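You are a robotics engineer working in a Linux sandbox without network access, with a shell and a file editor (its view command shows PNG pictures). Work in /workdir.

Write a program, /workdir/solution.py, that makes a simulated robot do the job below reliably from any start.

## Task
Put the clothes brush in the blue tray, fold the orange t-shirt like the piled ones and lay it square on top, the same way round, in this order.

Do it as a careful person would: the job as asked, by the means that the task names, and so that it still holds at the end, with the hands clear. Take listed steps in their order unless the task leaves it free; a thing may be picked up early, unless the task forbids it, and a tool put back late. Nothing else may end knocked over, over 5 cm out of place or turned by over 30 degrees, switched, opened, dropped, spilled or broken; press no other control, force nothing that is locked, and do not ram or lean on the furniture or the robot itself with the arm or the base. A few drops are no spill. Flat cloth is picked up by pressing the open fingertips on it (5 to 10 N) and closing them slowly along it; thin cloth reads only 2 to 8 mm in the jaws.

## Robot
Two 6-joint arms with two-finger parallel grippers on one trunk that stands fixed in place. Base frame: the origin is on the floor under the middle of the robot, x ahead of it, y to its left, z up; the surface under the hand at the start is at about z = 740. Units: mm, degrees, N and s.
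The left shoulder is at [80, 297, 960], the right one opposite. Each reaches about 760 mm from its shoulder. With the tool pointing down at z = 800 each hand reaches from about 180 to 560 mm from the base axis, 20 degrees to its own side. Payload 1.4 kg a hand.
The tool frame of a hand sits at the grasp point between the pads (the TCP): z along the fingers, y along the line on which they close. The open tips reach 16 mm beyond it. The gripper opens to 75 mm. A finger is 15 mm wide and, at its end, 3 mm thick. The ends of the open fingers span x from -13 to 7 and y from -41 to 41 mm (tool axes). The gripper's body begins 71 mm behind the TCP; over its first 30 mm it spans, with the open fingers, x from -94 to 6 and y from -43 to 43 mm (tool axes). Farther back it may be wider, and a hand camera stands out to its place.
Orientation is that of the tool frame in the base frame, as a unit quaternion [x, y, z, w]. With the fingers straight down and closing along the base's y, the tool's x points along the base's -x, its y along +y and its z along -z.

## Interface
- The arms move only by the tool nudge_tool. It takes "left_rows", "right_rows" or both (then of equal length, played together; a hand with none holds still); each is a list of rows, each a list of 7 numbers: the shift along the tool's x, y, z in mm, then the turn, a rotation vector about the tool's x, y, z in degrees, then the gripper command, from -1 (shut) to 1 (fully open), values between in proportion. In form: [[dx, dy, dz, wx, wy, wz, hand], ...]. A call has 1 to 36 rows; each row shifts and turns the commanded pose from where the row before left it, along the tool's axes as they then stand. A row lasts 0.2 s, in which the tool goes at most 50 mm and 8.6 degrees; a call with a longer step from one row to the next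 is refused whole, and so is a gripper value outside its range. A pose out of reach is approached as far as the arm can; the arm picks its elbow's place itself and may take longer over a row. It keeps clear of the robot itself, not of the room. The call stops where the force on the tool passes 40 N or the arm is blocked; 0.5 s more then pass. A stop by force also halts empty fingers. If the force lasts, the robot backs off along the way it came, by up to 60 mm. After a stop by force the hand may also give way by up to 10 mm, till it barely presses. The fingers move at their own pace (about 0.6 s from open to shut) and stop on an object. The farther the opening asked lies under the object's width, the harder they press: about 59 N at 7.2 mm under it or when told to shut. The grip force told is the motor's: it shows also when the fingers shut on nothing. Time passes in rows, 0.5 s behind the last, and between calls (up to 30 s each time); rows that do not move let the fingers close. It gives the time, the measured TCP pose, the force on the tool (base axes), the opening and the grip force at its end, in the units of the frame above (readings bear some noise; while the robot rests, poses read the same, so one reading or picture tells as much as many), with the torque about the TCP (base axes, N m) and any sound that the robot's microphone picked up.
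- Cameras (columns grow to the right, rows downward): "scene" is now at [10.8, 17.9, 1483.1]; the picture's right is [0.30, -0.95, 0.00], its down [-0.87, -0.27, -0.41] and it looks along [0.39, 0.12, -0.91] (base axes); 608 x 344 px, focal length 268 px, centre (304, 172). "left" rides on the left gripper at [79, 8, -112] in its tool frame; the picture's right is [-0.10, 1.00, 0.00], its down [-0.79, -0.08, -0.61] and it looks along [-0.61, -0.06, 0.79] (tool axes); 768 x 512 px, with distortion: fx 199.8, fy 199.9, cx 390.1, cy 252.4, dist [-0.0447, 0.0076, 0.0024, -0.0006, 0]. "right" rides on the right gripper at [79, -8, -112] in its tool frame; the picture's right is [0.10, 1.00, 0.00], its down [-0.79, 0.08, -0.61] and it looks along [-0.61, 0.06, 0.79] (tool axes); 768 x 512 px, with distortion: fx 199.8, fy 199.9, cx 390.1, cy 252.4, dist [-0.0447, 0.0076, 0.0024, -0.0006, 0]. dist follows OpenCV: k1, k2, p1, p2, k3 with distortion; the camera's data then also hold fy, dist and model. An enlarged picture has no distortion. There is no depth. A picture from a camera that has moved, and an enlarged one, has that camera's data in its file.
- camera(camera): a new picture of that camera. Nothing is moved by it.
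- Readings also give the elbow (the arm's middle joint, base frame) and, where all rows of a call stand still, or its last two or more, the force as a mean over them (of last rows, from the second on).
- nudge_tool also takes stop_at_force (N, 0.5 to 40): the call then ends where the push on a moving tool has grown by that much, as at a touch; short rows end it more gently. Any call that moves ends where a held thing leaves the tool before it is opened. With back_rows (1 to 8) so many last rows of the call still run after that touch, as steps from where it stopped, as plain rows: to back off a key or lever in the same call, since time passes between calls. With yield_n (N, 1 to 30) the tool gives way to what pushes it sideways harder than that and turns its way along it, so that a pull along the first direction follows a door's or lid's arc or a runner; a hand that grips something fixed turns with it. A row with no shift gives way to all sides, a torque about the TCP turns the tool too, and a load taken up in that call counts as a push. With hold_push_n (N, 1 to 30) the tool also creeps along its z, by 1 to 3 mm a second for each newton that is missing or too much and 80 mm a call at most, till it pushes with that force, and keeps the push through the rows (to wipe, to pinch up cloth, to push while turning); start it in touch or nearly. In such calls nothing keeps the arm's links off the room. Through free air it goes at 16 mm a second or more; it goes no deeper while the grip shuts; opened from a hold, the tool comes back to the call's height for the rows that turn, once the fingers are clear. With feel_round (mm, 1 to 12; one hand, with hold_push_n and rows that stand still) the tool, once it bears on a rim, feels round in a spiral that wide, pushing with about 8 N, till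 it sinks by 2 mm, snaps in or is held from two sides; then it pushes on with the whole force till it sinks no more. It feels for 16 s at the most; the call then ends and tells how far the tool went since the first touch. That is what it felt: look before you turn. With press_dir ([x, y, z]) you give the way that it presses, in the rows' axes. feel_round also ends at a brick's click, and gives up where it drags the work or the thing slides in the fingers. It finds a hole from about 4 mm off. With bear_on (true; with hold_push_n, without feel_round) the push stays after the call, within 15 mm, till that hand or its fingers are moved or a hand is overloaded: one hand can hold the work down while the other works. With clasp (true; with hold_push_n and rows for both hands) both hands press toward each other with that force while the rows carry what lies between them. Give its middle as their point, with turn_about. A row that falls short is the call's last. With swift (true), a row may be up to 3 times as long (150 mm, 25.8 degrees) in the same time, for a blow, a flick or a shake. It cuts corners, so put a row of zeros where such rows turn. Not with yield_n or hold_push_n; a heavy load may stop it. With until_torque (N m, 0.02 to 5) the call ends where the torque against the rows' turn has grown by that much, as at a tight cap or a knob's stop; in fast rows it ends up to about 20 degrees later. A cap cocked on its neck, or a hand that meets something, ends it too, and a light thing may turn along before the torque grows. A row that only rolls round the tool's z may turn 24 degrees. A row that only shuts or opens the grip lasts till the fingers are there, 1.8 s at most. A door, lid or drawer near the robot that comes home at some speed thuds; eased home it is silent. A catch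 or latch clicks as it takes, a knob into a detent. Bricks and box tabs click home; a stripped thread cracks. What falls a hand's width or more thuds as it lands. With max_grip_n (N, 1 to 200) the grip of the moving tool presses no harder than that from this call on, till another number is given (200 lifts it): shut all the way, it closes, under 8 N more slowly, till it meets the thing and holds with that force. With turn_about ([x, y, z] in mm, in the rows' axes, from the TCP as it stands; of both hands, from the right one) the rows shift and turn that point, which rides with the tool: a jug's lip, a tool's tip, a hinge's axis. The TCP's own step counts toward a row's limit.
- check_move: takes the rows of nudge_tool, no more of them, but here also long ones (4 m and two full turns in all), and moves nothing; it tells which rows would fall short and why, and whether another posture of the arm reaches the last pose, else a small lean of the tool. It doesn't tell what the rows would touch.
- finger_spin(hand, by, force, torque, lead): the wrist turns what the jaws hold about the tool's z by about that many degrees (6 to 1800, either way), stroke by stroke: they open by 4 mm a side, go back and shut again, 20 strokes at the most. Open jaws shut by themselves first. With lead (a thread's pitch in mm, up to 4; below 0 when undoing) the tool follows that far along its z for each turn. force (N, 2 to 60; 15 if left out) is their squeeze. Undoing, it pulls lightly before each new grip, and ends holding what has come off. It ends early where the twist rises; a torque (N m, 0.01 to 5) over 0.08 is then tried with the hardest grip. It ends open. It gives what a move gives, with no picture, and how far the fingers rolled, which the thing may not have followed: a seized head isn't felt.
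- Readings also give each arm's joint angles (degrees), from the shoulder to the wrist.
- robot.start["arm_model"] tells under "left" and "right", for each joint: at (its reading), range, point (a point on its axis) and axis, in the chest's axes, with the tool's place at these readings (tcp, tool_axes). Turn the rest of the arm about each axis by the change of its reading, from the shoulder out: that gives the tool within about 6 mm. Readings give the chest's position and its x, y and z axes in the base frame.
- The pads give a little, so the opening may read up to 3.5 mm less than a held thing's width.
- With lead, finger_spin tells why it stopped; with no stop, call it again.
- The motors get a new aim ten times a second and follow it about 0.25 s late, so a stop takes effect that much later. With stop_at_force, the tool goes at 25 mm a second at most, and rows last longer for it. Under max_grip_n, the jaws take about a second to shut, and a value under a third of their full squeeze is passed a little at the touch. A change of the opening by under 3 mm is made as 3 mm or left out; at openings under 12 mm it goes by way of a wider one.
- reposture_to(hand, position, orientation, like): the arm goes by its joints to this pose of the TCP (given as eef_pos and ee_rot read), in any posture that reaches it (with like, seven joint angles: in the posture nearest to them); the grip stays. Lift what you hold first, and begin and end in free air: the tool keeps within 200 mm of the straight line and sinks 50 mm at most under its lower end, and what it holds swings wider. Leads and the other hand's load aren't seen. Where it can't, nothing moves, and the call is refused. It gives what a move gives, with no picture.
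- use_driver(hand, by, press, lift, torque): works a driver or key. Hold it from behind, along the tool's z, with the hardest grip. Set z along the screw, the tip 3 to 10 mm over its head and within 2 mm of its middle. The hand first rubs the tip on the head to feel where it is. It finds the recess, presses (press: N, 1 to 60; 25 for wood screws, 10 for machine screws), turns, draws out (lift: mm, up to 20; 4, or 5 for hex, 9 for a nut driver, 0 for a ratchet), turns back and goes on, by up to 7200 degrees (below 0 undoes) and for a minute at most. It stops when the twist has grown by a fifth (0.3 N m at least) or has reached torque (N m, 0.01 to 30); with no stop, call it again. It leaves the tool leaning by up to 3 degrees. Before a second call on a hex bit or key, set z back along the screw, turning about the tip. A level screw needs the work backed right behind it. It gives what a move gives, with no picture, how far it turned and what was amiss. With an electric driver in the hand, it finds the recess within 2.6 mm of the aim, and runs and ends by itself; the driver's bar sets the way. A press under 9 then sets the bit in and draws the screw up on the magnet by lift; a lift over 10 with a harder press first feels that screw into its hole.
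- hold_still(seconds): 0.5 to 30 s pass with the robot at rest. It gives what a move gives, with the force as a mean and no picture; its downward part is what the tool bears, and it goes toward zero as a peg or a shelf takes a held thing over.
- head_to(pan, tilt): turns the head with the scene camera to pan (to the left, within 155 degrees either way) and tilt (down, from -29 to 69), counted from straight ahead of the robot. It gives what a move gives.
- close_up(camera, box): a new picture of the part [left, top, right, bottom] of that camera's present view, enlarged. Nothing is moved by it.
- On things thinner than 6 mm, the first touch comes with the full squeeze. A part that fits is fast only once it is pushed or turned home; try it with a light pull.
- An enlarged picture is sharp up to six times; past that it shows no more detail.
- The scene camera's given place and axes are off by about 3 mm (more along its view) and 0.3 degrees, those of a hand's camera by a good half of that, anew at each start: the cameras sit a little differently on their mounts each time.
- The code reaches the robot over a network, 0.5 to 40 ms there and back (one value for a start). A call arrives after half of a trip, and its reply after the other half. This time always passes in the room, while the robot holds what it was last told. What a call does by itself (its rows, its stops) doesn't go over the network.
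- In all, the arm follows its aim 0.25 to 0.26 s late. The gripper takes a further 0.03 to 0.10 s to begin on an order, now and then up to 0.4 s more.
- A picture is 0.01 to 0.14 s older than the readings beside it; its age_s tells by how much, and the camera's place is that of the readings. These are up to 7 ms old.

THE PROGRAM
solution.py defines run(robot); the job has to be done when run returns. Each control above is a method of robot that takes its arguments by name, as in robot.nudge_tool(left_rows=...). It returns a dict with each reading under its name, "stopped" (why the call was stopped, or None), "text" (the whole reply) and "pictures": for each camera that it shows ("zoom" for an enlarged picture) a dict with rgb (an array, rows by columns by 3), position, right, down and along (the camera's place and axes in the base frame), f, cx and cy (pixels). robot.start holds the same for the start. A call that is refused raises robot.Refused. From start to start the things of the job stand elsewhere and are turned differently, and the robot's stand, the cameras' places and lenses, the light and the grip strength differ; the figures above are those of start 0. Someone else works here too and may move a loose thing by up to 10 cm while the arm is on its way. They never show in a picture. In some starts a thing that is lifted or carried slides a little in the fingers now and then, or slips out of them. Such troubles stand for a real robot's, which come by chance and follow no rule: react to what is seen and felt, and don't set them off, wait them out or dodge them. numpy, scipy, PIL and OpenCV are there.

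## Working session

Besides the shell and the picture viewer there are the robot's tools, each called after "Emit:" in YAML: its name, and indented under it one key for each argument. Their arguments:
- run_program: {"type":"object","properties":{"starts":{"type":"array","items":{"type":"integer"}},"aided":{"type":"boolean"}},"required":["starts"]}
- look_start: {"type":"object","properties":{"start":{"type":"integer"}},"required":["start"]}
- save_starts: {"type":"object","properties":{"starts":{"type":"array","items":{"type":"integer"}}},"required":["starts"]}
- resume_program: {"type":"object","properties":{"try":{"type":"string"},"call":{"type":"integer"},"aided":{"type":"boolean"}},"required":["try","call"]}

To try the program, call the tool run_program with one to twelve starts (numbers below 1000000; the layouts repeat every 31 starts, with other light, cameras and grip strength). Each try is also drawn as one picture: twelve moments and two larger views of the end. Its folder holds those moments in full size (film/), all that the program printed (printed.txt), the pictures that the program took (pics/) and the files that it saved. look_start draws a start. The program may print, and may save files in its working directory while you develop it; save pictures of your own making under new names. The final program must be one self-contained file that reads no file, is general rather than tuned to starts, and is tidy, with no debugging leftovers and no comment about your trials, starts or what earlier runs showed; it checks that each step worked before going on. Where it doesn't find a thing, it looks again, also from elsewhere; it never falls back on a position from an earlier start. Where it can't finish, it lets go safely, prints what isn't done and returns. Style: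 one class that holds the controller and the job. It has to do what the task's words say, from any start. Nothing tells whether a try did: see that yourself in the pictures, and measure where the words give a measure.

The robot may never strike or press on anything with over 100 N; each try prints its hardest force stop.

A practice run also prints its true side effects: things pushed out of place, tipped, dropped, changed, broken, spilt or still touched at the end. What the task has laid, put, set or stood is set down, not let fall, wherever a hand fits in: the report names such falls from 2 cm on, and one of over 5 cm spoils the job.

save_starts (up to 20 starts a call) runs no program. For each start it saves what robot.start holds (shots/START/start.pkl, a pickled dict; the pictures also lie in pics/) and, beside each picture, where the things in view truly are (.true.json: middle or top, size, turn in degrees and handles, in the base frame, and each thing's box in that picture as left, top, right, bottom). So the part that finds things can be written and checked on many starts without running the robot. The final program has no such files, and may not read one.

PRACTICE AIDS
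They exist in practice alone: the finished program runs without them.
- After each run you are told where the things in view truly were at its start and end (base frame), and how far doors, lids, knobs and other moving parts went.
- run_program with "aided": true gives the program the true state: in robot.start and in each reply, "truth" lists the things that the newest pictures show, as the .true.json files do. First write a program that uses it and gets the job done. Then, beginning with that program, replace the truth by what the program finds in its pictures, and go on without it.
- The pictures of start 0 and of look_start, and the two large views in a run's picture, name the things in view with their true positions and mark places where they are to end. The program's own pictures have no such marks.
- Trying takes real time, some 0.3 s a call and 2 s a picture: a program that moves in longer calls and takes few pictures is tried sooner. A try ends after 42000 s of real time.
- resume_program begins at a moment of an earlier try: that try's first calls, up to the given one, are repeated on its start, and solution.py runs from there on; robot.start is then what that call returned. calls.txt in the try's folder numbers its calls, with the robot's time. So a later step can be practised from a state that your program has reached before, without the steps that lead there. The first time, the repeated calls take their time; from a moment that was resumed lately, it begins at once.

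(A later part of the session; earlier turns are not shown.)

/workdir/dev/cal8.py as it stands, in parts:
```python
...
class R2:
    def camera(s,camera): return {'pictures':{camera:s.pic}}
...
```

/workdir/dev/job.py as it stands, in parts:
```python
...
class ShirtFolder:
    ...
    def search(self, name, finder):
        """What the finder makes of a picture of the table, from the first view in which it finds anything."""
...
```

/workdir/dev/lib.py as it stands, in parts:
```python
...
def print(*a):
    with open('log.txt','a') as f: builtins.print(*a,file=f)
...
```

Emit:
resume_program:
  try: "065_start804"
  call: 106

```text
start 804: the program ran to its end; ended at 237 s after 4 calls; force stops 0; side effects: club tee is still touched; picture: runs/074_start804/film.png
truly, at the start (base frame, mm): clothes brush middle [300.0, -107.0, 757.0], turned -39.0 degrees; tee tray top [624.0, -210.0, 744.0], turned -104.0 degrees; orange t-shirt middle [454.0, 190.0, 742.0], its own corners (two of the hem, then the upper outer ends) [[204.0, -5.0, 742.0], [185.0, 359.0, 743.0], [567.0, 471.0, 743.0], [595.0, -77.0, 743.0]], the middle of its top edge [678.0, 202.0, 742.0], 100% lying open; folded club shirt middle [314.0, -306.0, 771.0], turned -91.0 degrees; folded club shirt middle [312.0, -316.0, 750.0], turned -93.0 degrees; blue tray middle [624.0, -210.0, 751.0], turned -104.0 degrees; paper tape roll middle [224.0, 510.0, 752.0], turned -90.0 degrees
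truly, at the end (base frame, mm): clothes brush middle [631.0, -205.0, 761.0], turned -105.0 degrees; tee tray top [624.0, -210.0, 744.0], turned -104.0 degrees; orange t-shirt middle [448.0, -310.0, 919.0], its own corners (two of the hem, then the upper outer ends) [[443.0, -228.0, 784.0], [442.0, -357.0, 800.0], [451.0, -282.0, 888.0], [444.0, -322.0, 821.0]], the middle of its top edge [474.0, -330.0, 804.0], 9% lying open; folded club shirt middle [314.0, -306.0, 771.0], turned -91.0 degrees; folded club shirt middle [312.0, -316.0, 750.0], turned -93.0 degrees; badge carton middle [614.0, -470.0, 770.0], turned -90.0 degrees; blue tray middle [624.0, -210.0, 751.0], turned -104.0 degrees; preamp middle [389.0, -680.0, 751.0], turned -98.0 degrees
truly, parts that move: mailer left inner wall turns from 90 (shut) to 0 (open) degrees: 0 at the start, 0 to 0 on the way, 0 at the end; mailer left wall top turns from 90 (shut) to 0 (open) degrees: 0 at the start, 0 to 0 on the way, 0 at the end; mailer left outer wall turns from 90 (shut) to 0 (open) degrees: -0 at the start, -0 to -0 on the way, -0 at the end; mailer left front ear turns from 90 (shut) to 0 (open) degrees: -0 at the start, -0 to -0 on the way, -0 at the end; mailer left back ear turns from 90 (shut) to 0 (open) degrees: 0 at the start, 0 to 0 on the way, 0 at the end; mailer left lid wing turns from 90 (shut) to 0 (open) degrees: 0 at the start, 0 to 0 on the way, 0 at the end; room door lever turns from 0 (shut) to 40 (open) degrees: -0 at the start, -0 to -0 on the way, -0 at the end
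{'left_eef_pos': [442.3, -242.4, 1042.0], 'left_grip_width': 3.5, 'right_eef_pos': [441.2, -375.5, 1047.9], 'right_grip_width': 7.6}
```

Emit:
resume_program:
  try: "071_start843"
  call: 106

```text
start 843: the program ran to its end; ended at 244 s after 4 calls; force stops 0; side effects: club tee is still touched; picture: runs/075_start843/film.png
truly, at the start (base frame, mm): clothes brush middle [371.0, -78.0, 757.0], turned -11.0 degrees; tee tray top [705.0, -185.0, 744.0], turned -68.0 degrees; orange t-shirt middle [504.0, 240.0, 742.0], its own corners (two of the hem, then the upper outer ends) [[254.0, 45.0, 742.0], [235.0, 409.0, 743.0], [617.0, 521.0, 743.0], [645.0, -27.0, 743.0]], the middle of its top edge [728.0, 252.0, 742.0], 100% lying open; folded club shirt middle [364.0, -304.0, 771.0], turned -89.0 degrees; folded club shirt middle [361.0, -312.0, 750.0], turned -91.0 degrees; paper tape roll middle [274.0, 560.0, 752.0], turned -90.0 degrees
truly, at the end (base frame, mm): clothes brush middle [712.0, -186.0, 761.0], turned 119.0 degrees; tee tray top [703.0, -185.0, 744.0], turned -69.0 degrees; orange t-shirt middle [496.0, -314.0, 919.0], its own corners (two of the hem, then the upper outer ends) [[487.0, -263.0, 791.0], [484.0, -394.0, 798.0], [501.0, -294.0, 846.0], [500.0, -345.0, 863.0]], the middle of its top edge [516.0, -322.0, 798.0], 8% lying open; folded club shirt middle [364.0, -304.0, 771.0], turned -89.0 degrees; folded club shirt middle [361.0, -312.0, 750.0], turned -91.0 degrees; badge carton middle [664.0, -420.0, 770.0], turned -90.0 degrees; blue tray middle [703.0, -185.0, 751.0], turned -69.0 degrees; preamp middle [439.0, -630.0, 751.0], turned -98.0 degrees; remote middle [299.0, -620.0, 749.0],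 turned -10.0 degrees
truly, parts that move: mailer left inner wall turns from 90 (shut) to 0 (open) degrees: 0 at the start, 0 to 0 on the way, 0 at the end; mailer left wall top turns from 90 (shut) to 0 (open) degrees: 0 at the start, 0 to 0 on the way, 0 at the end; mailer left outer wall turns from 90 (shut) to 0 (open) degrees: -0 at the start, -0 to -0 on the way, -0 at the end; mailer left back ear turns from 90 (shut) to 0 (open) degrees: 0 at the start, 0 to 0 on the way, 0 at the end; mailer left lid wing turns from 90 (shut) to 0 (open) degrees: 0 at the start, 0 to 0 on the way, 0 at the end
{'left_eef_pos': [488.5, -233.3, 1033.4], 'left_grip_width': 6.6, 'right_eef_pos': [493.2, -357.5, 1045.4], 'right_grip_width': 4.9}
```

```bash
cd /workdir; cat dev/harness.py; grep -l -i "width\|grip" runs/*/printed.txt | cut -c6-8 | uniq -c | tr '\n' ';'; tail -8 $(grep -l -i "width\|grip" runs/0[0-6]*/printed.txt | tail -1)
```

```text
import os,sys,time,pickle,builtins,re,traceback,glob
import job,vis
from job import *
def log(*a):
    with open('log.txt','a') as f: builtins.print(*a,file=f)
def startno(): return int(re.search(r'start(\d+)',os.getcwd())[1])
KEEP=('aim','joints','astray','gap','shirt','outline','front','things','cuffs','rest','arms','models')
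class Rob:
    """counts and logs the calls"""
    def __init__(s,r,n=0): s.r=r; s.start=r.start; s.Refused=r.Refused; s.n=n; s.c=None; s.t0=time.time()
    def __getattr__(s,name):
        f=getattr(s.r,name)
        def g(**k):
            s.n+=1; r=f(**k)
            if name in('nudge_tool','reposture_to'):
                fr=[x.name for x in traceback.extract_stack()[:-1] if x.name not in('play','g','attempt','<lambda>')]
                o=f"{s.n} [{r['clock']:.1f}/{time.time()-s.t0:.0f}] {fr[-1]} {'REPOSTURE ' if name[0]=='r' else ''}{r['stopped'] or ''}"
                for h in HANDS:
                    if h+'_rows' in k or k.get('hand')==h:
                        p,R=s.c.pose(h,np.radians(np.array(r[h+'_joint angles'])[JOINTS]))
                        o+=f" | {h[0]} {np.round(p).astype(int)} z{np.round(R[:,2],2)} F{np.round(r[h+'_contact_force']).astype(int)} w{r[h+'_grip_width']}"
                log(o)
                for l in r['text'].split('\n'):
                    kk=l.split(':')[0]
                    if not any(x in kk for x in ('clock','_eef','_ee_rot','_force','_torque','_grip','_joint','_elbow','joints allow','chest','head pan','_mean','truth','stops so far')): log('      !',l)
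            return r
        return g
class Dev(ShirtFolder):
    def __init__(s,robot,resume=None):
        """resume: (try, name of a saved mark)"""
        saved=pickle.load(open(f'/workdir/runs/{resume[0]}/mark_{resume[1]}.pkl','rb')) if resume else None
        R=Rob(robot,saved['n'] if saved else 0)
        if saved: R.start=saved['start']
        ShirtFolder.__init__(s,R); R.c=s; s.k=0; s.nudge=None
        if saved:
            for k in KEEP:
                if k in saved: setattr(s,k,saved[k])
            s.state=saved['state']; s.view=saved['view']; s.scene=saved['scene']
    def mark(s,name):
        strip=lambda d:{k:v for k,v in d.items() if k not in('pictures','truth')}
        d={k:getattr(s,k) for k in KEEP if hasattr(s,k)}; d.update(n=s.robot.n,start=strip(s.robot.start),state=strip(s.state),view=s.view,scene=s.scene)
        pickle.dump(d,open(f'mark_{name}.pkl','wb')); log('MARK',name,s.robot.n)
    def photograph(s,view=VIEWS[0],*a):
        p=ShirtFolder.photograph(s,view,*a); s.last=p
        fr=[x.name for x in traceback.extract_stack()[:-1] if x.name not in('search','attempt','<lambda>','photograph','follow_shirt')]
        s.k+=1; tag=fr[-1]
        if tag in('moved',): vis.save(f'c{s.k:02d}_{fr[-2]}.png',p['rgb'])
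        elif tag in('collar_drag',): vis.save(f'x{s.k:02d}_{tag}.png',p['rgb'])
        elif tag=='inspect_pile': s.draw_pile(p,'print')
        else: vis.save(f'x{s.k:02d}_{tag}.png',vis.topdown(p,170,800,-560,560,z=745,s=1.0))
        return p
    def attempt(s,action,*a):
        try: action(*a)
        except Setback as e: log('SETBACK',action.__name__,e); s.let_go()
    def find_things(s,p,names):
        f=ShirtFolder.find_things(s,p,names)
        log('things',f and {k:(s.things[k][:2,2].round().tolist(),float(round(bearing(s.things[k]),1)),np.round(box_of(f[k])[1:]).tolist()) for k in f}); return f
    def follow_shirt(s,motion=np.eye(3)):
        ShirtFolder.follow_shirt(s,motion); us=[15,70,130,190,250,310,370,420,455]
        log('shirt',s.shirt[:2,2].round(),round(bearing(s.shirt),1),'L',[int(s.edge(1,u-2,u+2)) for u in us],'R',[int(s.edge(-1,u-2,u+2)) for u in us])
    def search(s,name,finder):
        f=ShirtFolder.search(s,name,finder)
        if name=='t-shirt' and area(f)<75000:
            b=box_of(f); log('package',b[0][:2,2].round(),round(bearing(b[0]),1),np.round(b[1:]),'fill',round(area(f)/b[1]/b[2],3))
        return f
    def inspect_pile(s,z):
        o,f=ShirtFolder.inspect_pile(s,z); l=local(s.things['pile'],o); h=np.array(FOLDED_SIZE)/2
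        log('stack print',f is not None and (local(s.things['pile'],f[:2,2]).round().tolist(),float(round(bearing(f)-bearing(s.things['pile']),1))),'far,left',(l.max(0)-h).round(),'near,right',(-l.min(0)-h).round()); return o,f
    def measure_package(s,e):
        ShirtFolder.measure_package(s,e); log('packframe',s.shirt[:2,2].round(),round(bearing(s.shirt),1),np.ptp(local(s.shirt,s.outline),axis=0).round())
    def measure_shirt(s):
        ShirtFolder.measure_shirt(s); log('flat',s.shirt[:2,2].round(),round(bearing(s.shirt),1))
    def sight_error(s,hand,spot,**k):
        orig=s.from_above; got=[]
        s.from_above=lambda *a:(got.append(orig(*a)),got[-1])[1]
        r=ShirtFolder.sight_error(s,hand,spot,**k); del s.from_above
        im=np.clip(got[0].transpose(1,2,0)*200,0,255).astype(np.uint8)[::-1,::-1]; im=cv2.resize(im,None,fx=2,fy=2); w=im.shape[0]//2
        for o,col in ((0*r,(0,0,255)),(r,(0,255,0))):
            K=w-2*(s.outline+o-np.round(spot)); cv2.polylines(im,[K[:,::-1].astype(np.int32)],True,col,1)
        cv2.circle(im,(w,w),3,(255,255,0)); vis.save(f'h{s.k:02d}_{hand}.png',im); log('sight',hand,np.round(spot),r.round()); return r
    def fit_arm(s,h,S):
        a,sh=ShirtFolder.fit_arm(s,h,S); log('cal',h,round(sh,2),[len(x[2]) for x in S],np.degrees(a['offset']).round(1).tolist(),(a['tcp']-s.models[h]['tcp']).round().tolist()); pickle.dump((S,s.outline),open(f'sight_{h}.pkl','wb')); return a,sh
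    def fold_shirt(s): s.mark('flat'); ShirtFolder.fold_shirt(s)
    def fold_in_half(s): s.mark('strip'); ShirtFolder.fold_in_half(s)
    def turn_round(s): s.mark('half'); ShirtFolder.turn_round(s); s.mark('turned')
    def pile_picture(s,name='pile',park=True):
        park and s.park(); c=s.things['pile'][:2,2]
        px=s.project(s.scene,[[c[0]+x,c[1]+y,TABLE+30] for x in(-170,190) for y in(-180,180)]); size=s.scene['rgb'].shape[1::-1]
        p=s.robot.close_up(camera='scene',box=np.r_[np.clip(px.min(0),0,size),np.clip(px.max(0),0,size)].tolist())['pictures']['zoom']
        s.draw_pile(p,name)
    def draw_pile(s,p,name):
        c=s.things['pile'][:2,2]; x0,x1,y0,y1=int(c[0])-160,int(c[0])+170,int(c[1])-160,int(c[1])+160
        im=vis.topdown(p,x0,x1,y0,y1,z=795,s=1.5,grid=False).copy()
        K=placed(s.things['pile'],np.array([[1,1],[1,-1],[-1,-1],[-1,1]])/2*FOLDED_SIZE)
        cv2.polylines(im,[np.c_[(y1-K[:,1])*1.5,(x1-K[:,0])*1.5].astype(np.int32)],True,(0,255,0),1)
        s.k+=1; vis.save(f'x{s.k:02d}_{name}.png',im)
    def top_view(s):
        c=s.things['pile'][:2,2]
        q=s.reach({'right':(np.array([c[0]+40,c[1],930.]),facing(0,-15))}); s.play(s.transit(q),75.)
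        p=s.robot.camera(camera='right')['pictures']['right']
        x0,x1,y0,y1=int(c[0])-160,int(c[0])+170,int(c[1])-160,int(c[1])+160
        v=s.from_above(p,783,(x0,x1),(y0,y1)); m=cv2.morphologyEx(orange(*v).astype(np.uint8),cv2.MORPH_OPEN,np.ones((3,3),np.uint8))
        cs=[k for k in cv2.findContours(m,cv2.RETR_EXTERNAL,cv2.CHAIN_APPROX_NONE)[0] if cv2.contourArea(k)>300]
        X,Y=np.meshgrid(np.arange(x0,x1,2/3),np.arange(y0,y1,2/3),indexing='ij'); px=s.project(p,np.stack([X,Y,X*0+783],-1)).astype(np.float32)-0.5
        im=np.ascontiguousarray(cv2.remap(p['rgb'],px[...,0],px[...,1],cv2.INTER_CUBIC)[::-1,::-1])
        if cs:
            o=np.vstack(cs)[:,0,::-1]+np.array([x0,y0],float); f=s.things['pile']; l=local(f,o); f=f@frame((l.min(0)+l.max(0))/2,0)
            b=box_of(o,0); log('TOP size',np.ptp(l,axis=0).round(),'box',np.round(b[1:]),'angle',round(bearing(b[0])-bearing(f),1),'cam',np.round(p['position']-[*c,0]))
            K=placed(f,np.array([[1,1],[1,-1],[-1,-1],[-1,1]])/2*FOLDED_SIZE)
            cv2.polylines(im,[np.c_[(y1-K[:,1])*1.5,(x1-K[:,0])*1.5].astype(np.int32)],True,(0,255,0),1)
        s.k+=1; vis.save(f'x{s.k:02d}_top.png',im); s.park()
    def peek(s,name):
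        s.snap(name,((150,750),(-620,200)) if name!='hang' else ((150,750),(-300,400)))
    def film(s,cuts):
        '''splits the 17-step lay and takes side pictures'''
        play=s.play
        def shot():
            s.k+=1; p=s.robot.camera(camera='left')['pictures']['left']; P=s.things['pile']
            U,Z=np.meshgrid(np.arange(240,-130,-1.),np.arange(1060,740,-1.))
            px=s.project(p,np.concatenate([placed(P,np.stack([U,U*0+85],-1)),Z[...,None]],-1)).astype(np.float32)-.5
            im=cv2.remap(p['rgb'],px[...,0],px[...,1],cv2.INTER_LINEAR); cv2.rectangle(im,(240-122,1060-781),(240+122,319),(0,255,0))
            vis.save(f'x{s.k:02d}_side.png',im); s.snap('back',((200,700),(P[1,2]-230,P[1,2]+170)))
        def p(steps,gaps=None):
            if len(steps)==17 and gaps is None and traceback.extract_stack()[-2].name=='lay_on_pile':
                for a,b in zip([0]+cuts,cuts+[17]): play(steps[a:b]); b<17 and shot()
            else: play(steps,gaps)
        s.play=p
    def bye(s):
        s.park(); s.robot.head_to(pan=80,tilt=-20)
    def snap(s,name,box=((150,800),(-560,400))):
        px=s.project(s.scene,[[x,y,TABLE] for x in box[0] for y in box[1]]); size=s.scene['rgb'].shape[1::-1]
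        p=s.robot.close_up(camera='scene',box=np.r_[np.clip(px.min(0),0,size),np.clip(px.max(0),0,size)].tolist())['pictures']['zoom']
        s.k+=1; vis.save(f'x{s.k:02d}_{name}.png',p['rgb'])
    def see(s): s.outline=s.search('t-shirt',s.find_shirt)
def variant(first): return int(os.path.basename(os.getcwd())[:3])-first
      1 004;      1 034;      1 040;      1 072;      1 073;      1 074;      1 075;    self.play([press] * len(closing), closing)
    ~~~~~~~~~^^^^^^^^^^^^^^^^^^^^^^^^^^^^^^^^^
  File "/workdir/dev/harness.py", line 127, in p
    else: play(steps,gaps)
          ~~~~^^^^^^^^^^^^
  File "/workdir/dev/job.py", line 390, in play
    raise Setback(self.state["stopped"])
job.Setback: stopped in row 4 (left hand): the held thing left the tool; the commanded pose is now the measured one
```

```bash
cd /workdir; cat > dev/gw.py <<'EOF'
import glob,re,os,numpy as np
rows=[]
for f in sorted(glob.glob('/workdir/runs/0*/log.txt')):
    L=open(f).read().split('\n'); d=os.path.basename(os.path.dirname(f))
    if int(d[:3])<44: continue
    i=[k for k,l in enumerate(L) if ' lay_on_pile ' in l and '|' in l]
    if not i: continue
    m=[k for k,l in enumerate(L[:i[0]]) if 'MARK turned' in l]
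    g=[l for l in L[(m[-1] if m else 0):i[0]] if ' gather ' in l]
    w=lambda l:[f'{h}{x}' for h,x in re.findall(r'\| (\w) .*?w([\d.]+)',l)]
    st=[l for l in L if l.startswith('stack print')]
    s=re.search(r'far,left \[(.*?)\] near,right \[(.*?)\]',st[-1]) if st else None
    print(d[:3]+':'+d[9:],'/'.join(' '.join(w(l)) for l in g),'->',' '.join(w(L[i[0]])),'| L,R',*( [s[1].split()[-1],s[2].split()[-1]] if s else []))
EOF
python dev/gw.py | paste - - | column -t -s$'\t' | cut -c1-170
```

```text
bash: column: command not found
```

```bash
cd /workdir; python dev/gw.py > dev/gw.txt; wc -l dev/gw.txt; cat dev/gw.txt | tail -70
```

```text
59 dev/gw.txt
044:620 l6.5 r7.9 -> l6.0 r7.2 | L,R 20. -7.
044:622 l1.6 r8.4 -> l1.6 r7.8 | L,R 39. 26.
044:625 l8.3 r7.4 -> l7.4 r4.1 | L,R 17. 11.
044:632 l7.0 r7.4 -> l6.2 r4.5 | L,R 15. -14.
044:634 l8.2 r8.5 -> l7.5 r7.5 | L,R 18. -9.
044:636 l17.2 r17.8/l6.7 r6.7 -> l6.3 r6.3 | L,R 16. -2.
044:638 l8.8 r5.9 -> l5.2 r5.9 | L,R 29. 0.
044:639 l6.8 r2.2 -> l6.3 r2.2 | L,R 36. 21.
044:641 l6.0 r6.2 -> l5.5 r5.8 | L,R 8. 1.
044:646 l8.0 r8.7 -> l4.2 r4.9 | L,R 10. -8.
044:650 l6.1 r7.5 -> l6.1 r7.2 | L,R 15. -10.
047:622 l3.6 r8.2 -> l3.2 r7.0 | L,R 30. 16.
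047:629 l6.7 r7.1 -> l6.1 r6.5 | L,R 20. 10.
047:636 l6.5 r7.3 -> l3.8 r6.5 | L,R 12. -3.
047:638 l7.3 r8.0 -> l6.6 r7.3 | L,R 30. 5.
047:641 l7.6 r8.5 -> l7.1 r7.6 | L,R 16. 6.
049:639 l8.6 r8.2 -> l4.8 r7.3 | L,R 14. -10.
049:653 l7.5 r5.4 -> l4.8 r5.1 | L,R 22. -16.
049:659 l15.8 r15.7/l6.7 r8.3 -> l6.5 r7.4 | L,R 10. -2.
049:660 l6.5 r7.8 -> l5.8 r5.1 | L,R 16. 11.
049:667 l5.2 r5.8 -> l4.9 r5.6 | L,R 13. 4.
049:668 l7.9 r9.1 -> l4.6 r7.7 | L,R 12. -1.
049:669 l7.6 r8.9 -> l4.0 r4.6 | L,R 14. -17.
049:671 l8.1 r7.8 -> l7.1 r7.1 | L,R 12. 3.
049:672 l8.7 r6.1 -> l6.7 r5.8 | L,R 7. 1.
049:684 l7.8 r6.8 -> l7.4 r6.5 | L,R 14. -10.
049:698 l8.7 r7.3 -> l3.6 r6.6 | L,R 16. -5.
049:700 l7.2 r7.6 -> l6.5 r6.8 | L,R 13. 13.
053:713 l7.0 r6.4 -> l7.0 r6.4 | L,R 7. 6.
053:714 l16.2 r16.8/l5.6 r6.3 -> l5.3 r5.9 | L,R 16. -14.
053:716 l6.7 r7.6 -> l6.4 r7.1 | L,R 18. -16.
053:717 l15.8 r15.7/l7.6 r8.9 -> l3.7 r7.3 | L,R 11. 10.
053:718 l15.6 r17.4/l7.4 r7.9 -> l6.5 r7.3 | L,R 9. 3.
053:722 l8.5 r8.5 -> l6.9 r7.3 | L,R 11. 1.
053:725 l4.8 r6.3 -> l4.6 r6.1 | L,R 6. 2.
053:727 l8.3 r7.3 -> l7.8 r6.9 | L,R 11. -8.
053:731 l8.2 r8.8 -> l7.7 r7.7 | L,R 12. 1.
053:736 l5.0 r8.3 -> l4.7 r7.9 | L,R 7. 4.
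053:739 l8.2 r7.4 -> l7.4 r6.8 | L,R 12. 2.
053:742 l3.9 r6.8 -> l3.4 r6.5 | L,R 6. 6.
058:744 l7.9 r7.6 -> l7.3 r6.9 | L,R 18. -11.
058:745 l6.2 r7.8 -> l6.2 r7.4 | L,R 9. -6.
058:748 l6.9 r7.2 -> l5.2 r4.7 | L,R 24. -1.
058:753 l8.7 r8.8 -> l7.8 r7.7 | L,R 12. 9.
058:756 l8.9 r6.9 -> l5.0 r6.3 | L,R 23. -7.
058:758 l4.3 r8.6 -> l4.0 r4.9 | L,R 17. 1.
058:761 l8.2 r6.0 -> l7.4 r5.8 | L,R 10. 13.
058:762 l7.3 r8.2 -> l4.0 r7.6 | L,R 12. 4.
058:764 l6.2 r5.8 -> l5.8 r5.5 | L,R 13. 4.
058:766 l3.1 r5.4/l7.9 -> l3.8 r5.2 | L,R 15. 0.
058:769 l6.0 r8.6 -> l5.7 r7.3 | L,R 16. 5.
058:771 l3.8 r8.8 -> l3.8 r8.0 | L,R 40. -6.
059:771 l3.1 r5.9/l7.7 -> l7.0 r5.9 | L,R 36. -5.
060:771 l7.3 r5.9 -> l3.8 r5.9 | L,R 50. 1.
061:756 l7.3 r5.6 -> l6.6 r5.6 | L,R 15. -5.
062:756 l6.3 r5.3 -> l4.6 r5.3 | L,R 26. -11.
066:801 l6.1 r7.2 -> l4.9 r7.0 | L,R 5. 2.
066:802 l7.8 r6.5 -> l7.1 r6.2 | L,R 9. -14.
066:804 l6.7 r6.1 -> l6.2 r5.9 | L,R 7. 4.
```

```bash
cd /workdir; cat > dev/probe2.py <<'EOF'
import numpy as np
def run(robot):
    s=robot.start
    print({k:s[k] for k in s if k.endswith('grip_width') or k.endswith('eef_pos') or k.endswith('contact_force')})
    p=robot.camera(camera='scene')['pictures']['scene']
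    m=(np.array(s['left_eef_pos'])+s['right_eef_pos'])/2-[60,0,0]
    r=m-p['position']; d=r@p['along']; x=p['cx']+p['f']*(r@p['right'])/d; y=p['cy']+p['f']*(r@p['down'])/d
    robot.close_up(camera='scene',box=[x-90,y-50,x+90,y+52])
    for h in ('left','right'): robot.close_up(camera=h,box=[270,150,510,310])
    robot.head_to(pan=80,tilt=-20)
EOF
cp dev/probe2.py solution.py
```

```text
(no output)
```

Emit:
resume_program:
  try: "071_start850"
  call: 106

```text
start 850: the program ran to its end; ended at 246 s after 5 calls; force stops 0; side effects: club tee is still touched; picture: runs/076_start850/film.png
truly, at the start (base frame, mm): clothes brush middle [342.0, -4.0, 757.0], turned -3.0 degrees; tee tray top [624.0, -212.0, 744.0], turned -85.0 degrees; orange t-shirt middle [504.0, 240.0, 742.0], its own corners (two of the hem, then the upper outer ends) [[254.0, 45.0, 742.0], [235.0, 409.0, 743.0], [617.0, 521.0, 743.0], [645.0, -27.0, 743.0]], the middle of its top edge [728.0, 252.0, 742.0], 100% lying open; folded club shirt middle [373.0, -271.0, 771.0], turned -86.0 degrees; folded club shirt middle [374.0, -277.0, 750.0], turned -89.0 degrees; paper tape roll middle [274.0, 560.0, 752.0], turned -90.0 degrees
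truly, at the end (base frame, mm): clothes brush middle [623.0, -217.0, 761.0], turned -87.0 degrees; tee tray top [624.0, -212.0, 744.0], turned -85.0 degrees; orange t-shirt middle [409.0, 41.0, 750.0], its own corners (two of the hem, then the upper outer ends) [[276.0, 59.0, 742.0], [283.0, 31.0, 744.0], [391.0, 96.0, 745.0], [379.0, -1.0, 749.0]], the middle of its top edge [299.0, 50.0, 742.0], 25% lying open; blue tray middle [624.0, -212.0, 751.0], turned -85.0 degrees; folded club shirt middle [373.0, -271.0, 771.0], turned -86.0 degrees; folded club shirt middle [374.0, -277.0, 750.0], turned -89.0 degrees; badge carton middle [664.0, -420.0, 770.0], turned -90.0 degrees
truly, parts that move: mailer left inner wall turns from 90 (shut) to 0 (open) degrees: 0 at the start, 0 to 0 on the way, 0 at the end; mailer left wall top turns from 90 (shut) to 0 (open) degrees: 0 at the start, 0 to 0 on the way, 0 at the end; mailer left outer wall turns from 90 (shut) to 0 (open) degrees: -0 at the start, -0 to -0 on the way, -0 at the end; mailer left back ear turns from 90 (shut) to 0 (open) degrees: 0 at the start, 0 to 0 on the way, 0 at the end; mailer left lid wing turns from 90 (shut) to 0 (open) degrees: 0 at the start, 0 to 0 on the way, 0 at the end
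{'left_eef_pos': [500.2, 93.9, 764.3], 'left_contact_force': [-2.7, -0.3, 9.2], 'left_grip_width': 3.6, 'right_eef_pos': [486.9, -27.2, 767.1], 'right_contact_force': [-1.3, -1.2, 9.4], 'right_grip_width': 6.8}
```

Emit:
resume_program:
  try: "070_start837"
  call: 110

```text
start 837: the program ran to its end; ended at 254 s after 5 calls; force stops 0; side effects: club tee is still touched; picture: runs/077_start837/film.png
truly, at the start (base frame, mm): clothes brush middle [325.0, -70.0, 757.0], turned 168.0 degrees; tee tray top [603.0, -215.0, 744.0], turned -129.0 degrees; orange t-shirt middle [454.0, 240.0, 742.0], its own corners (two of the hem, then the upper outer ends) [[204.0, 45.0, 742.0], [185.0, 409.0, 743.0], [567.0, 521.0, 743.0], [595.0, -27.0, 743.0]], the middle of its top edge [678.0, 252.0, 742.0], 100% lying open; folded club shirt middle [323.0, -282.0, 771.0], turned -86.0 degrees; folded club shirt middle [324.0, -288.0, 750.0], turned -89.0 degrees; blue tray middle [603.0, -215.0, 751.0], turned -129.0 degrees
truly, at the end (base frame, mm): clothes brush middle [602.0, -216.0, 761.0], turned -119.0 degrees; tee tray top [603.0, -215.0, 744.0], turned -129.0 degrees; orange t-shirt middle [405.0, 46.0, 750.0], its own corners (two of the hem, then the upper outer ends) [[270.0, 65.0, 742.0], [266.0, 41.0, 742.0], [393.0, 103.0, 747.0], [395.0, 3.0, 753.0]], the middle of its top edge [296.0, 47.0, 742.0], 26% lying open; blue tray middle [603.0, -215.0, 751.0], turned -129.0 degrees; folded club shirt middle [323.0, -282.0, 771.0], turned -86.0 degrees; folded club shirt middle [324.0, -288.0, 750.0], turned -89.0 degrees; badge carton middle [614.0, -420.0, 770.0], turned -90.0 degrees
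truly, parts that move: mailer left inner wall turns from 90 (shut) to 0 (open) degrees: 0 at the start, 0 to 0 on the way, 0 at the end; mailer left outer wall turns from 90 (shut) to 0 (open) degrees: -0 at the start, -0 to -0 on the way, -0 at the end; mailer left front ear turns from 90 (shut) to 0 (open) degrees: -0 at the start, -0 to -0 on the way, -0 at the end; mailer left back ear turns from 90 (shut) to 0 (open) degrees: 0 at the start, 0 to 0 on the way, 0 at the end; mailer left lid wing turns from 90 (shut) to 0 (open) degrees: 0 at the start, 0 to 0 on the way, 0 at the end; mailer front wall turns from 90 (shut) to 0 (open) degrees: 0 at the start, 0 to 0 on the way, 0 at the end
{'left_eef_pos': [494.2, 97.0, 764.0], 'left_contact_force': [-2.5, 1.7, 11.2], 'left_grip_width': 7.2, 'right_eef_pos': [484.2, -20.5, 765.6], 'right_contact_force': [0.9, -0.2, 8.1], 'right_grip_width': 8.8}
```

Emit:
resume_program:
  try: "065_start804"
  call: 105

```text
start 804: the program ran to its end; ended at 232 s after 5 calls; force stops 0; side effects: club tee is still touched; picture: runs/078_start804/film.png
truly, at the start (base frame, mm): clothes brush middle [300.0, -107.0, 757.0], turned -39.0 degrees; tee tray top [624.0, -210.0, 744.0], turned -104.0 degrees; orange t-shirt middle [454.0, 190.0, 742.0], its own corners (two of the hem, then the upper outer ends) [[204.0, -5.0, 742.0], [185.0, 359.0, 743.0], [567.0, 471.0, 743.0], [595.0, -77.0, 743.0]], the middle of its top edge [678.0, 202.0, 742.0], 100% lying open; folded club shirt middle [314.0, -306.0, 771.0], turned -91.0 degrees; folded club shirt middle [312.0, -316.0, 750.0], turned -93.0 degrees; blue tray middle [624.0, -210.0, 751.0], turned -104.0 degrees; paper tape roll middle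 [224.0, 510.0, 752.0], turned -90.0 degrees
truly, at the end (base frame, mm): clothes brush middle [631.0, -205.0, 761.0], turned -105.0 degrees; tee tray top [624.0, -210.0, 744.0], turned -104.0 degrees; orange t-shirt middle [394.0, 57.0, 750.0], its own corners (two of the hem, then the upper outer ends) [[262.0, 73.0, 742.0], [261.0, 35.0, 742.0], [378.0, 103.0, 746.0], [369.0, 13.0, 749.0]], the middle of its top edge [282.0, 60.0, 742.0], 25% lying open; blue tray middle [624.0, -210.0, 751.0], turned -104.0 degrees; folded club shirt middle [314.0, -306.0, 771.0], turned -91.0 degrees; folded club shirt middle [312.0, -316.0, 750.0], turned -93.0 degrees
truly, parts that move: mailer left inner wall turns from 90 (shut) to 0 (open) degrees: 0 at the start, 0 to 0 on the way, 0 at the end; mailer left wall top turns from 90 (shut) to 0 (open) degrees: 0 at the start, 0 to 0 on the way, 0 at the end; mailer left outer wall turns from 90 (shut) to 0 (open) degrees: -0 at the start, -0 to -0 on the way, -0 at the end; mailer left front ear turns from 90 (shut) to 0 (open) degrees: -0 at the start, -0 to -0 on the way, -0 at the end; mailer left back ear turns from 90 (shut) to 0 (open) degrees: 0 at the start, 0 to 0 on the way, 0 at the end; mailer left lid wing turns from 90 (shut) to 0 (open) degrees: 0 at the start, 0 to 0 on the way, 0 at the end; room door lever turns from 0 (shut) to 40 (open) degrees: -0 at the start, -0 to -0 on the way, -0 at the end
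{'left_eef_pos': [482.8, 114.3, 761.2], 'left_contact_force': [-0.7, 0.9, 7.6], 'left_grip_width': 3.8, 'right_eef_pos': [475.5, -8.3, 766.2], 'right_contact_force': [-0.7, 0.9, 7.3], 'right_grip_width': 8.3}
```

Emit:
resume_program:
  try: "071_start843"
  call: 105

```text
start 843: the program ran to its end; ended at 240 s after 5 calls; force stops 0; side effects: club tee is still touched; picture: runs/079_start843/film.png
truly, at the start (base frame, mm): clothes brush middle [371.0, -78.0, 757.0], turned -11.0 degrees; tee tray top [705.0, -185.0, 744.0], turned -68.0 degrees; orange t-shirt middle [504.0, 240.0, 742.0], its own corners (two of the hem, then the upper outer ends) [[254.0, 45.0, 742.0], [235.0, 409.0, 743.0], [617.0, 521.0, 743.0], [645.0, -27.0, 743.0]], the middle of its top edge [728.0, 252.0, 742.0], 100% lying open; folded club shirt middle [364.0, -304.0, 771.0], turned -89.0 degrees; folded club shirt middle [361.0, -312.0, 750.0], turned -91.0 degrees; paper tape roll middle [274.0, 560.0, 752.0], turned -90.0 degrees
truly, at the end (base frame, mm): clothes brush middle [712.0, -186.0, 761.0], turned 119.0 degrees; tee tray top [703.0, -185.0, 744.0], turned -69.0 degrees; orange t-shirt middle [408.0, 48.0, 750.0], its own corners (two of the hem, then the upper outer ends) [[277.0, 72.0, 743.0], [287.0, 31.0, 746.0], [380.0, 95.0, 745.0], [383.0, 3.0, 750.0]], the middle of its top edge [294.0, 49.0, 742.0], 25% lying open; blue tray middle [703.0, -185.0, 751.0], turned -69.0 degrees; folded club shirt middle [364.0, -304.0, 771.0], turned -89.0 degrees; folded club shirt middle [361.0, -312.0, 750.0], turned -91.0 degrees; badge carton middle [664.0, -420.0, 770.0], turned -90.0 degrees
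truly, parts that move: mailer left inner wall turns from 90 (shut) to 0 (open) degrees: 0 at the start, 0 to 0 on the way, 0 at the end; mailer left wall top turns from 90 (shut) to 0 (open) degrees: 0 at the start, 0 to 0 on the way, 0 at the end; mailer left outer wall turns from 90 (shut) to 0 (open) degrees: -0 at the start, -0 to -0 on the way, -0 at the end; mailer left back ear turns from 90 (shut) to 0 (open) degrees: 0 at the start, 0 to 0 on the way, 0 at the end; mailer left lid wing turns from 90 (shut) to 0 (open) degrees: 0 at the start, 0 to 0 on the way, 0 at the end
{'left_eef_pos': [494.1, 109.5, 759.3], 'left_contact_force': [1.2, 0.1, 9.4], 'left_grip_width': 7.3, 'right_eef_pos': [498.0, -10.5, 763.6], 'right_contact_force': [-1.3, -1.8, 8.7], 'right_grip_width': 8.4}
```

```bash
cd /workdir; cp dev/job_v15.py solution.py; ls runs/07[6-9]*/pics
```

```text
runs/076_start850/pics:
136_scene.json
136_scene.png
137_zoom.json
137_zoom.png
138_zoom.json
138_zoom.png
139_zoom.json
139_zoom.png

runs/077_start837/pics:
140_scene.json
140_scene.png
141_zoom.json
141_zoom.png
142_zoom.json
142_zoom.png
143_zoom.json
143_zoom.png

runs/078_start804/pics:
133_scene.json
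133_scene.png
134_zoom.json
134_zoom.png
135_zoom.json
135_zoom.png
136_zoom.json
136_zoom.png

runs/079_start843/pics:
134_scene.json
134_scene.png
135_zoom.json
135_zoom.png
136_zoom.json
136_zoom.png
137_zoom.json
137_zoom.png
```

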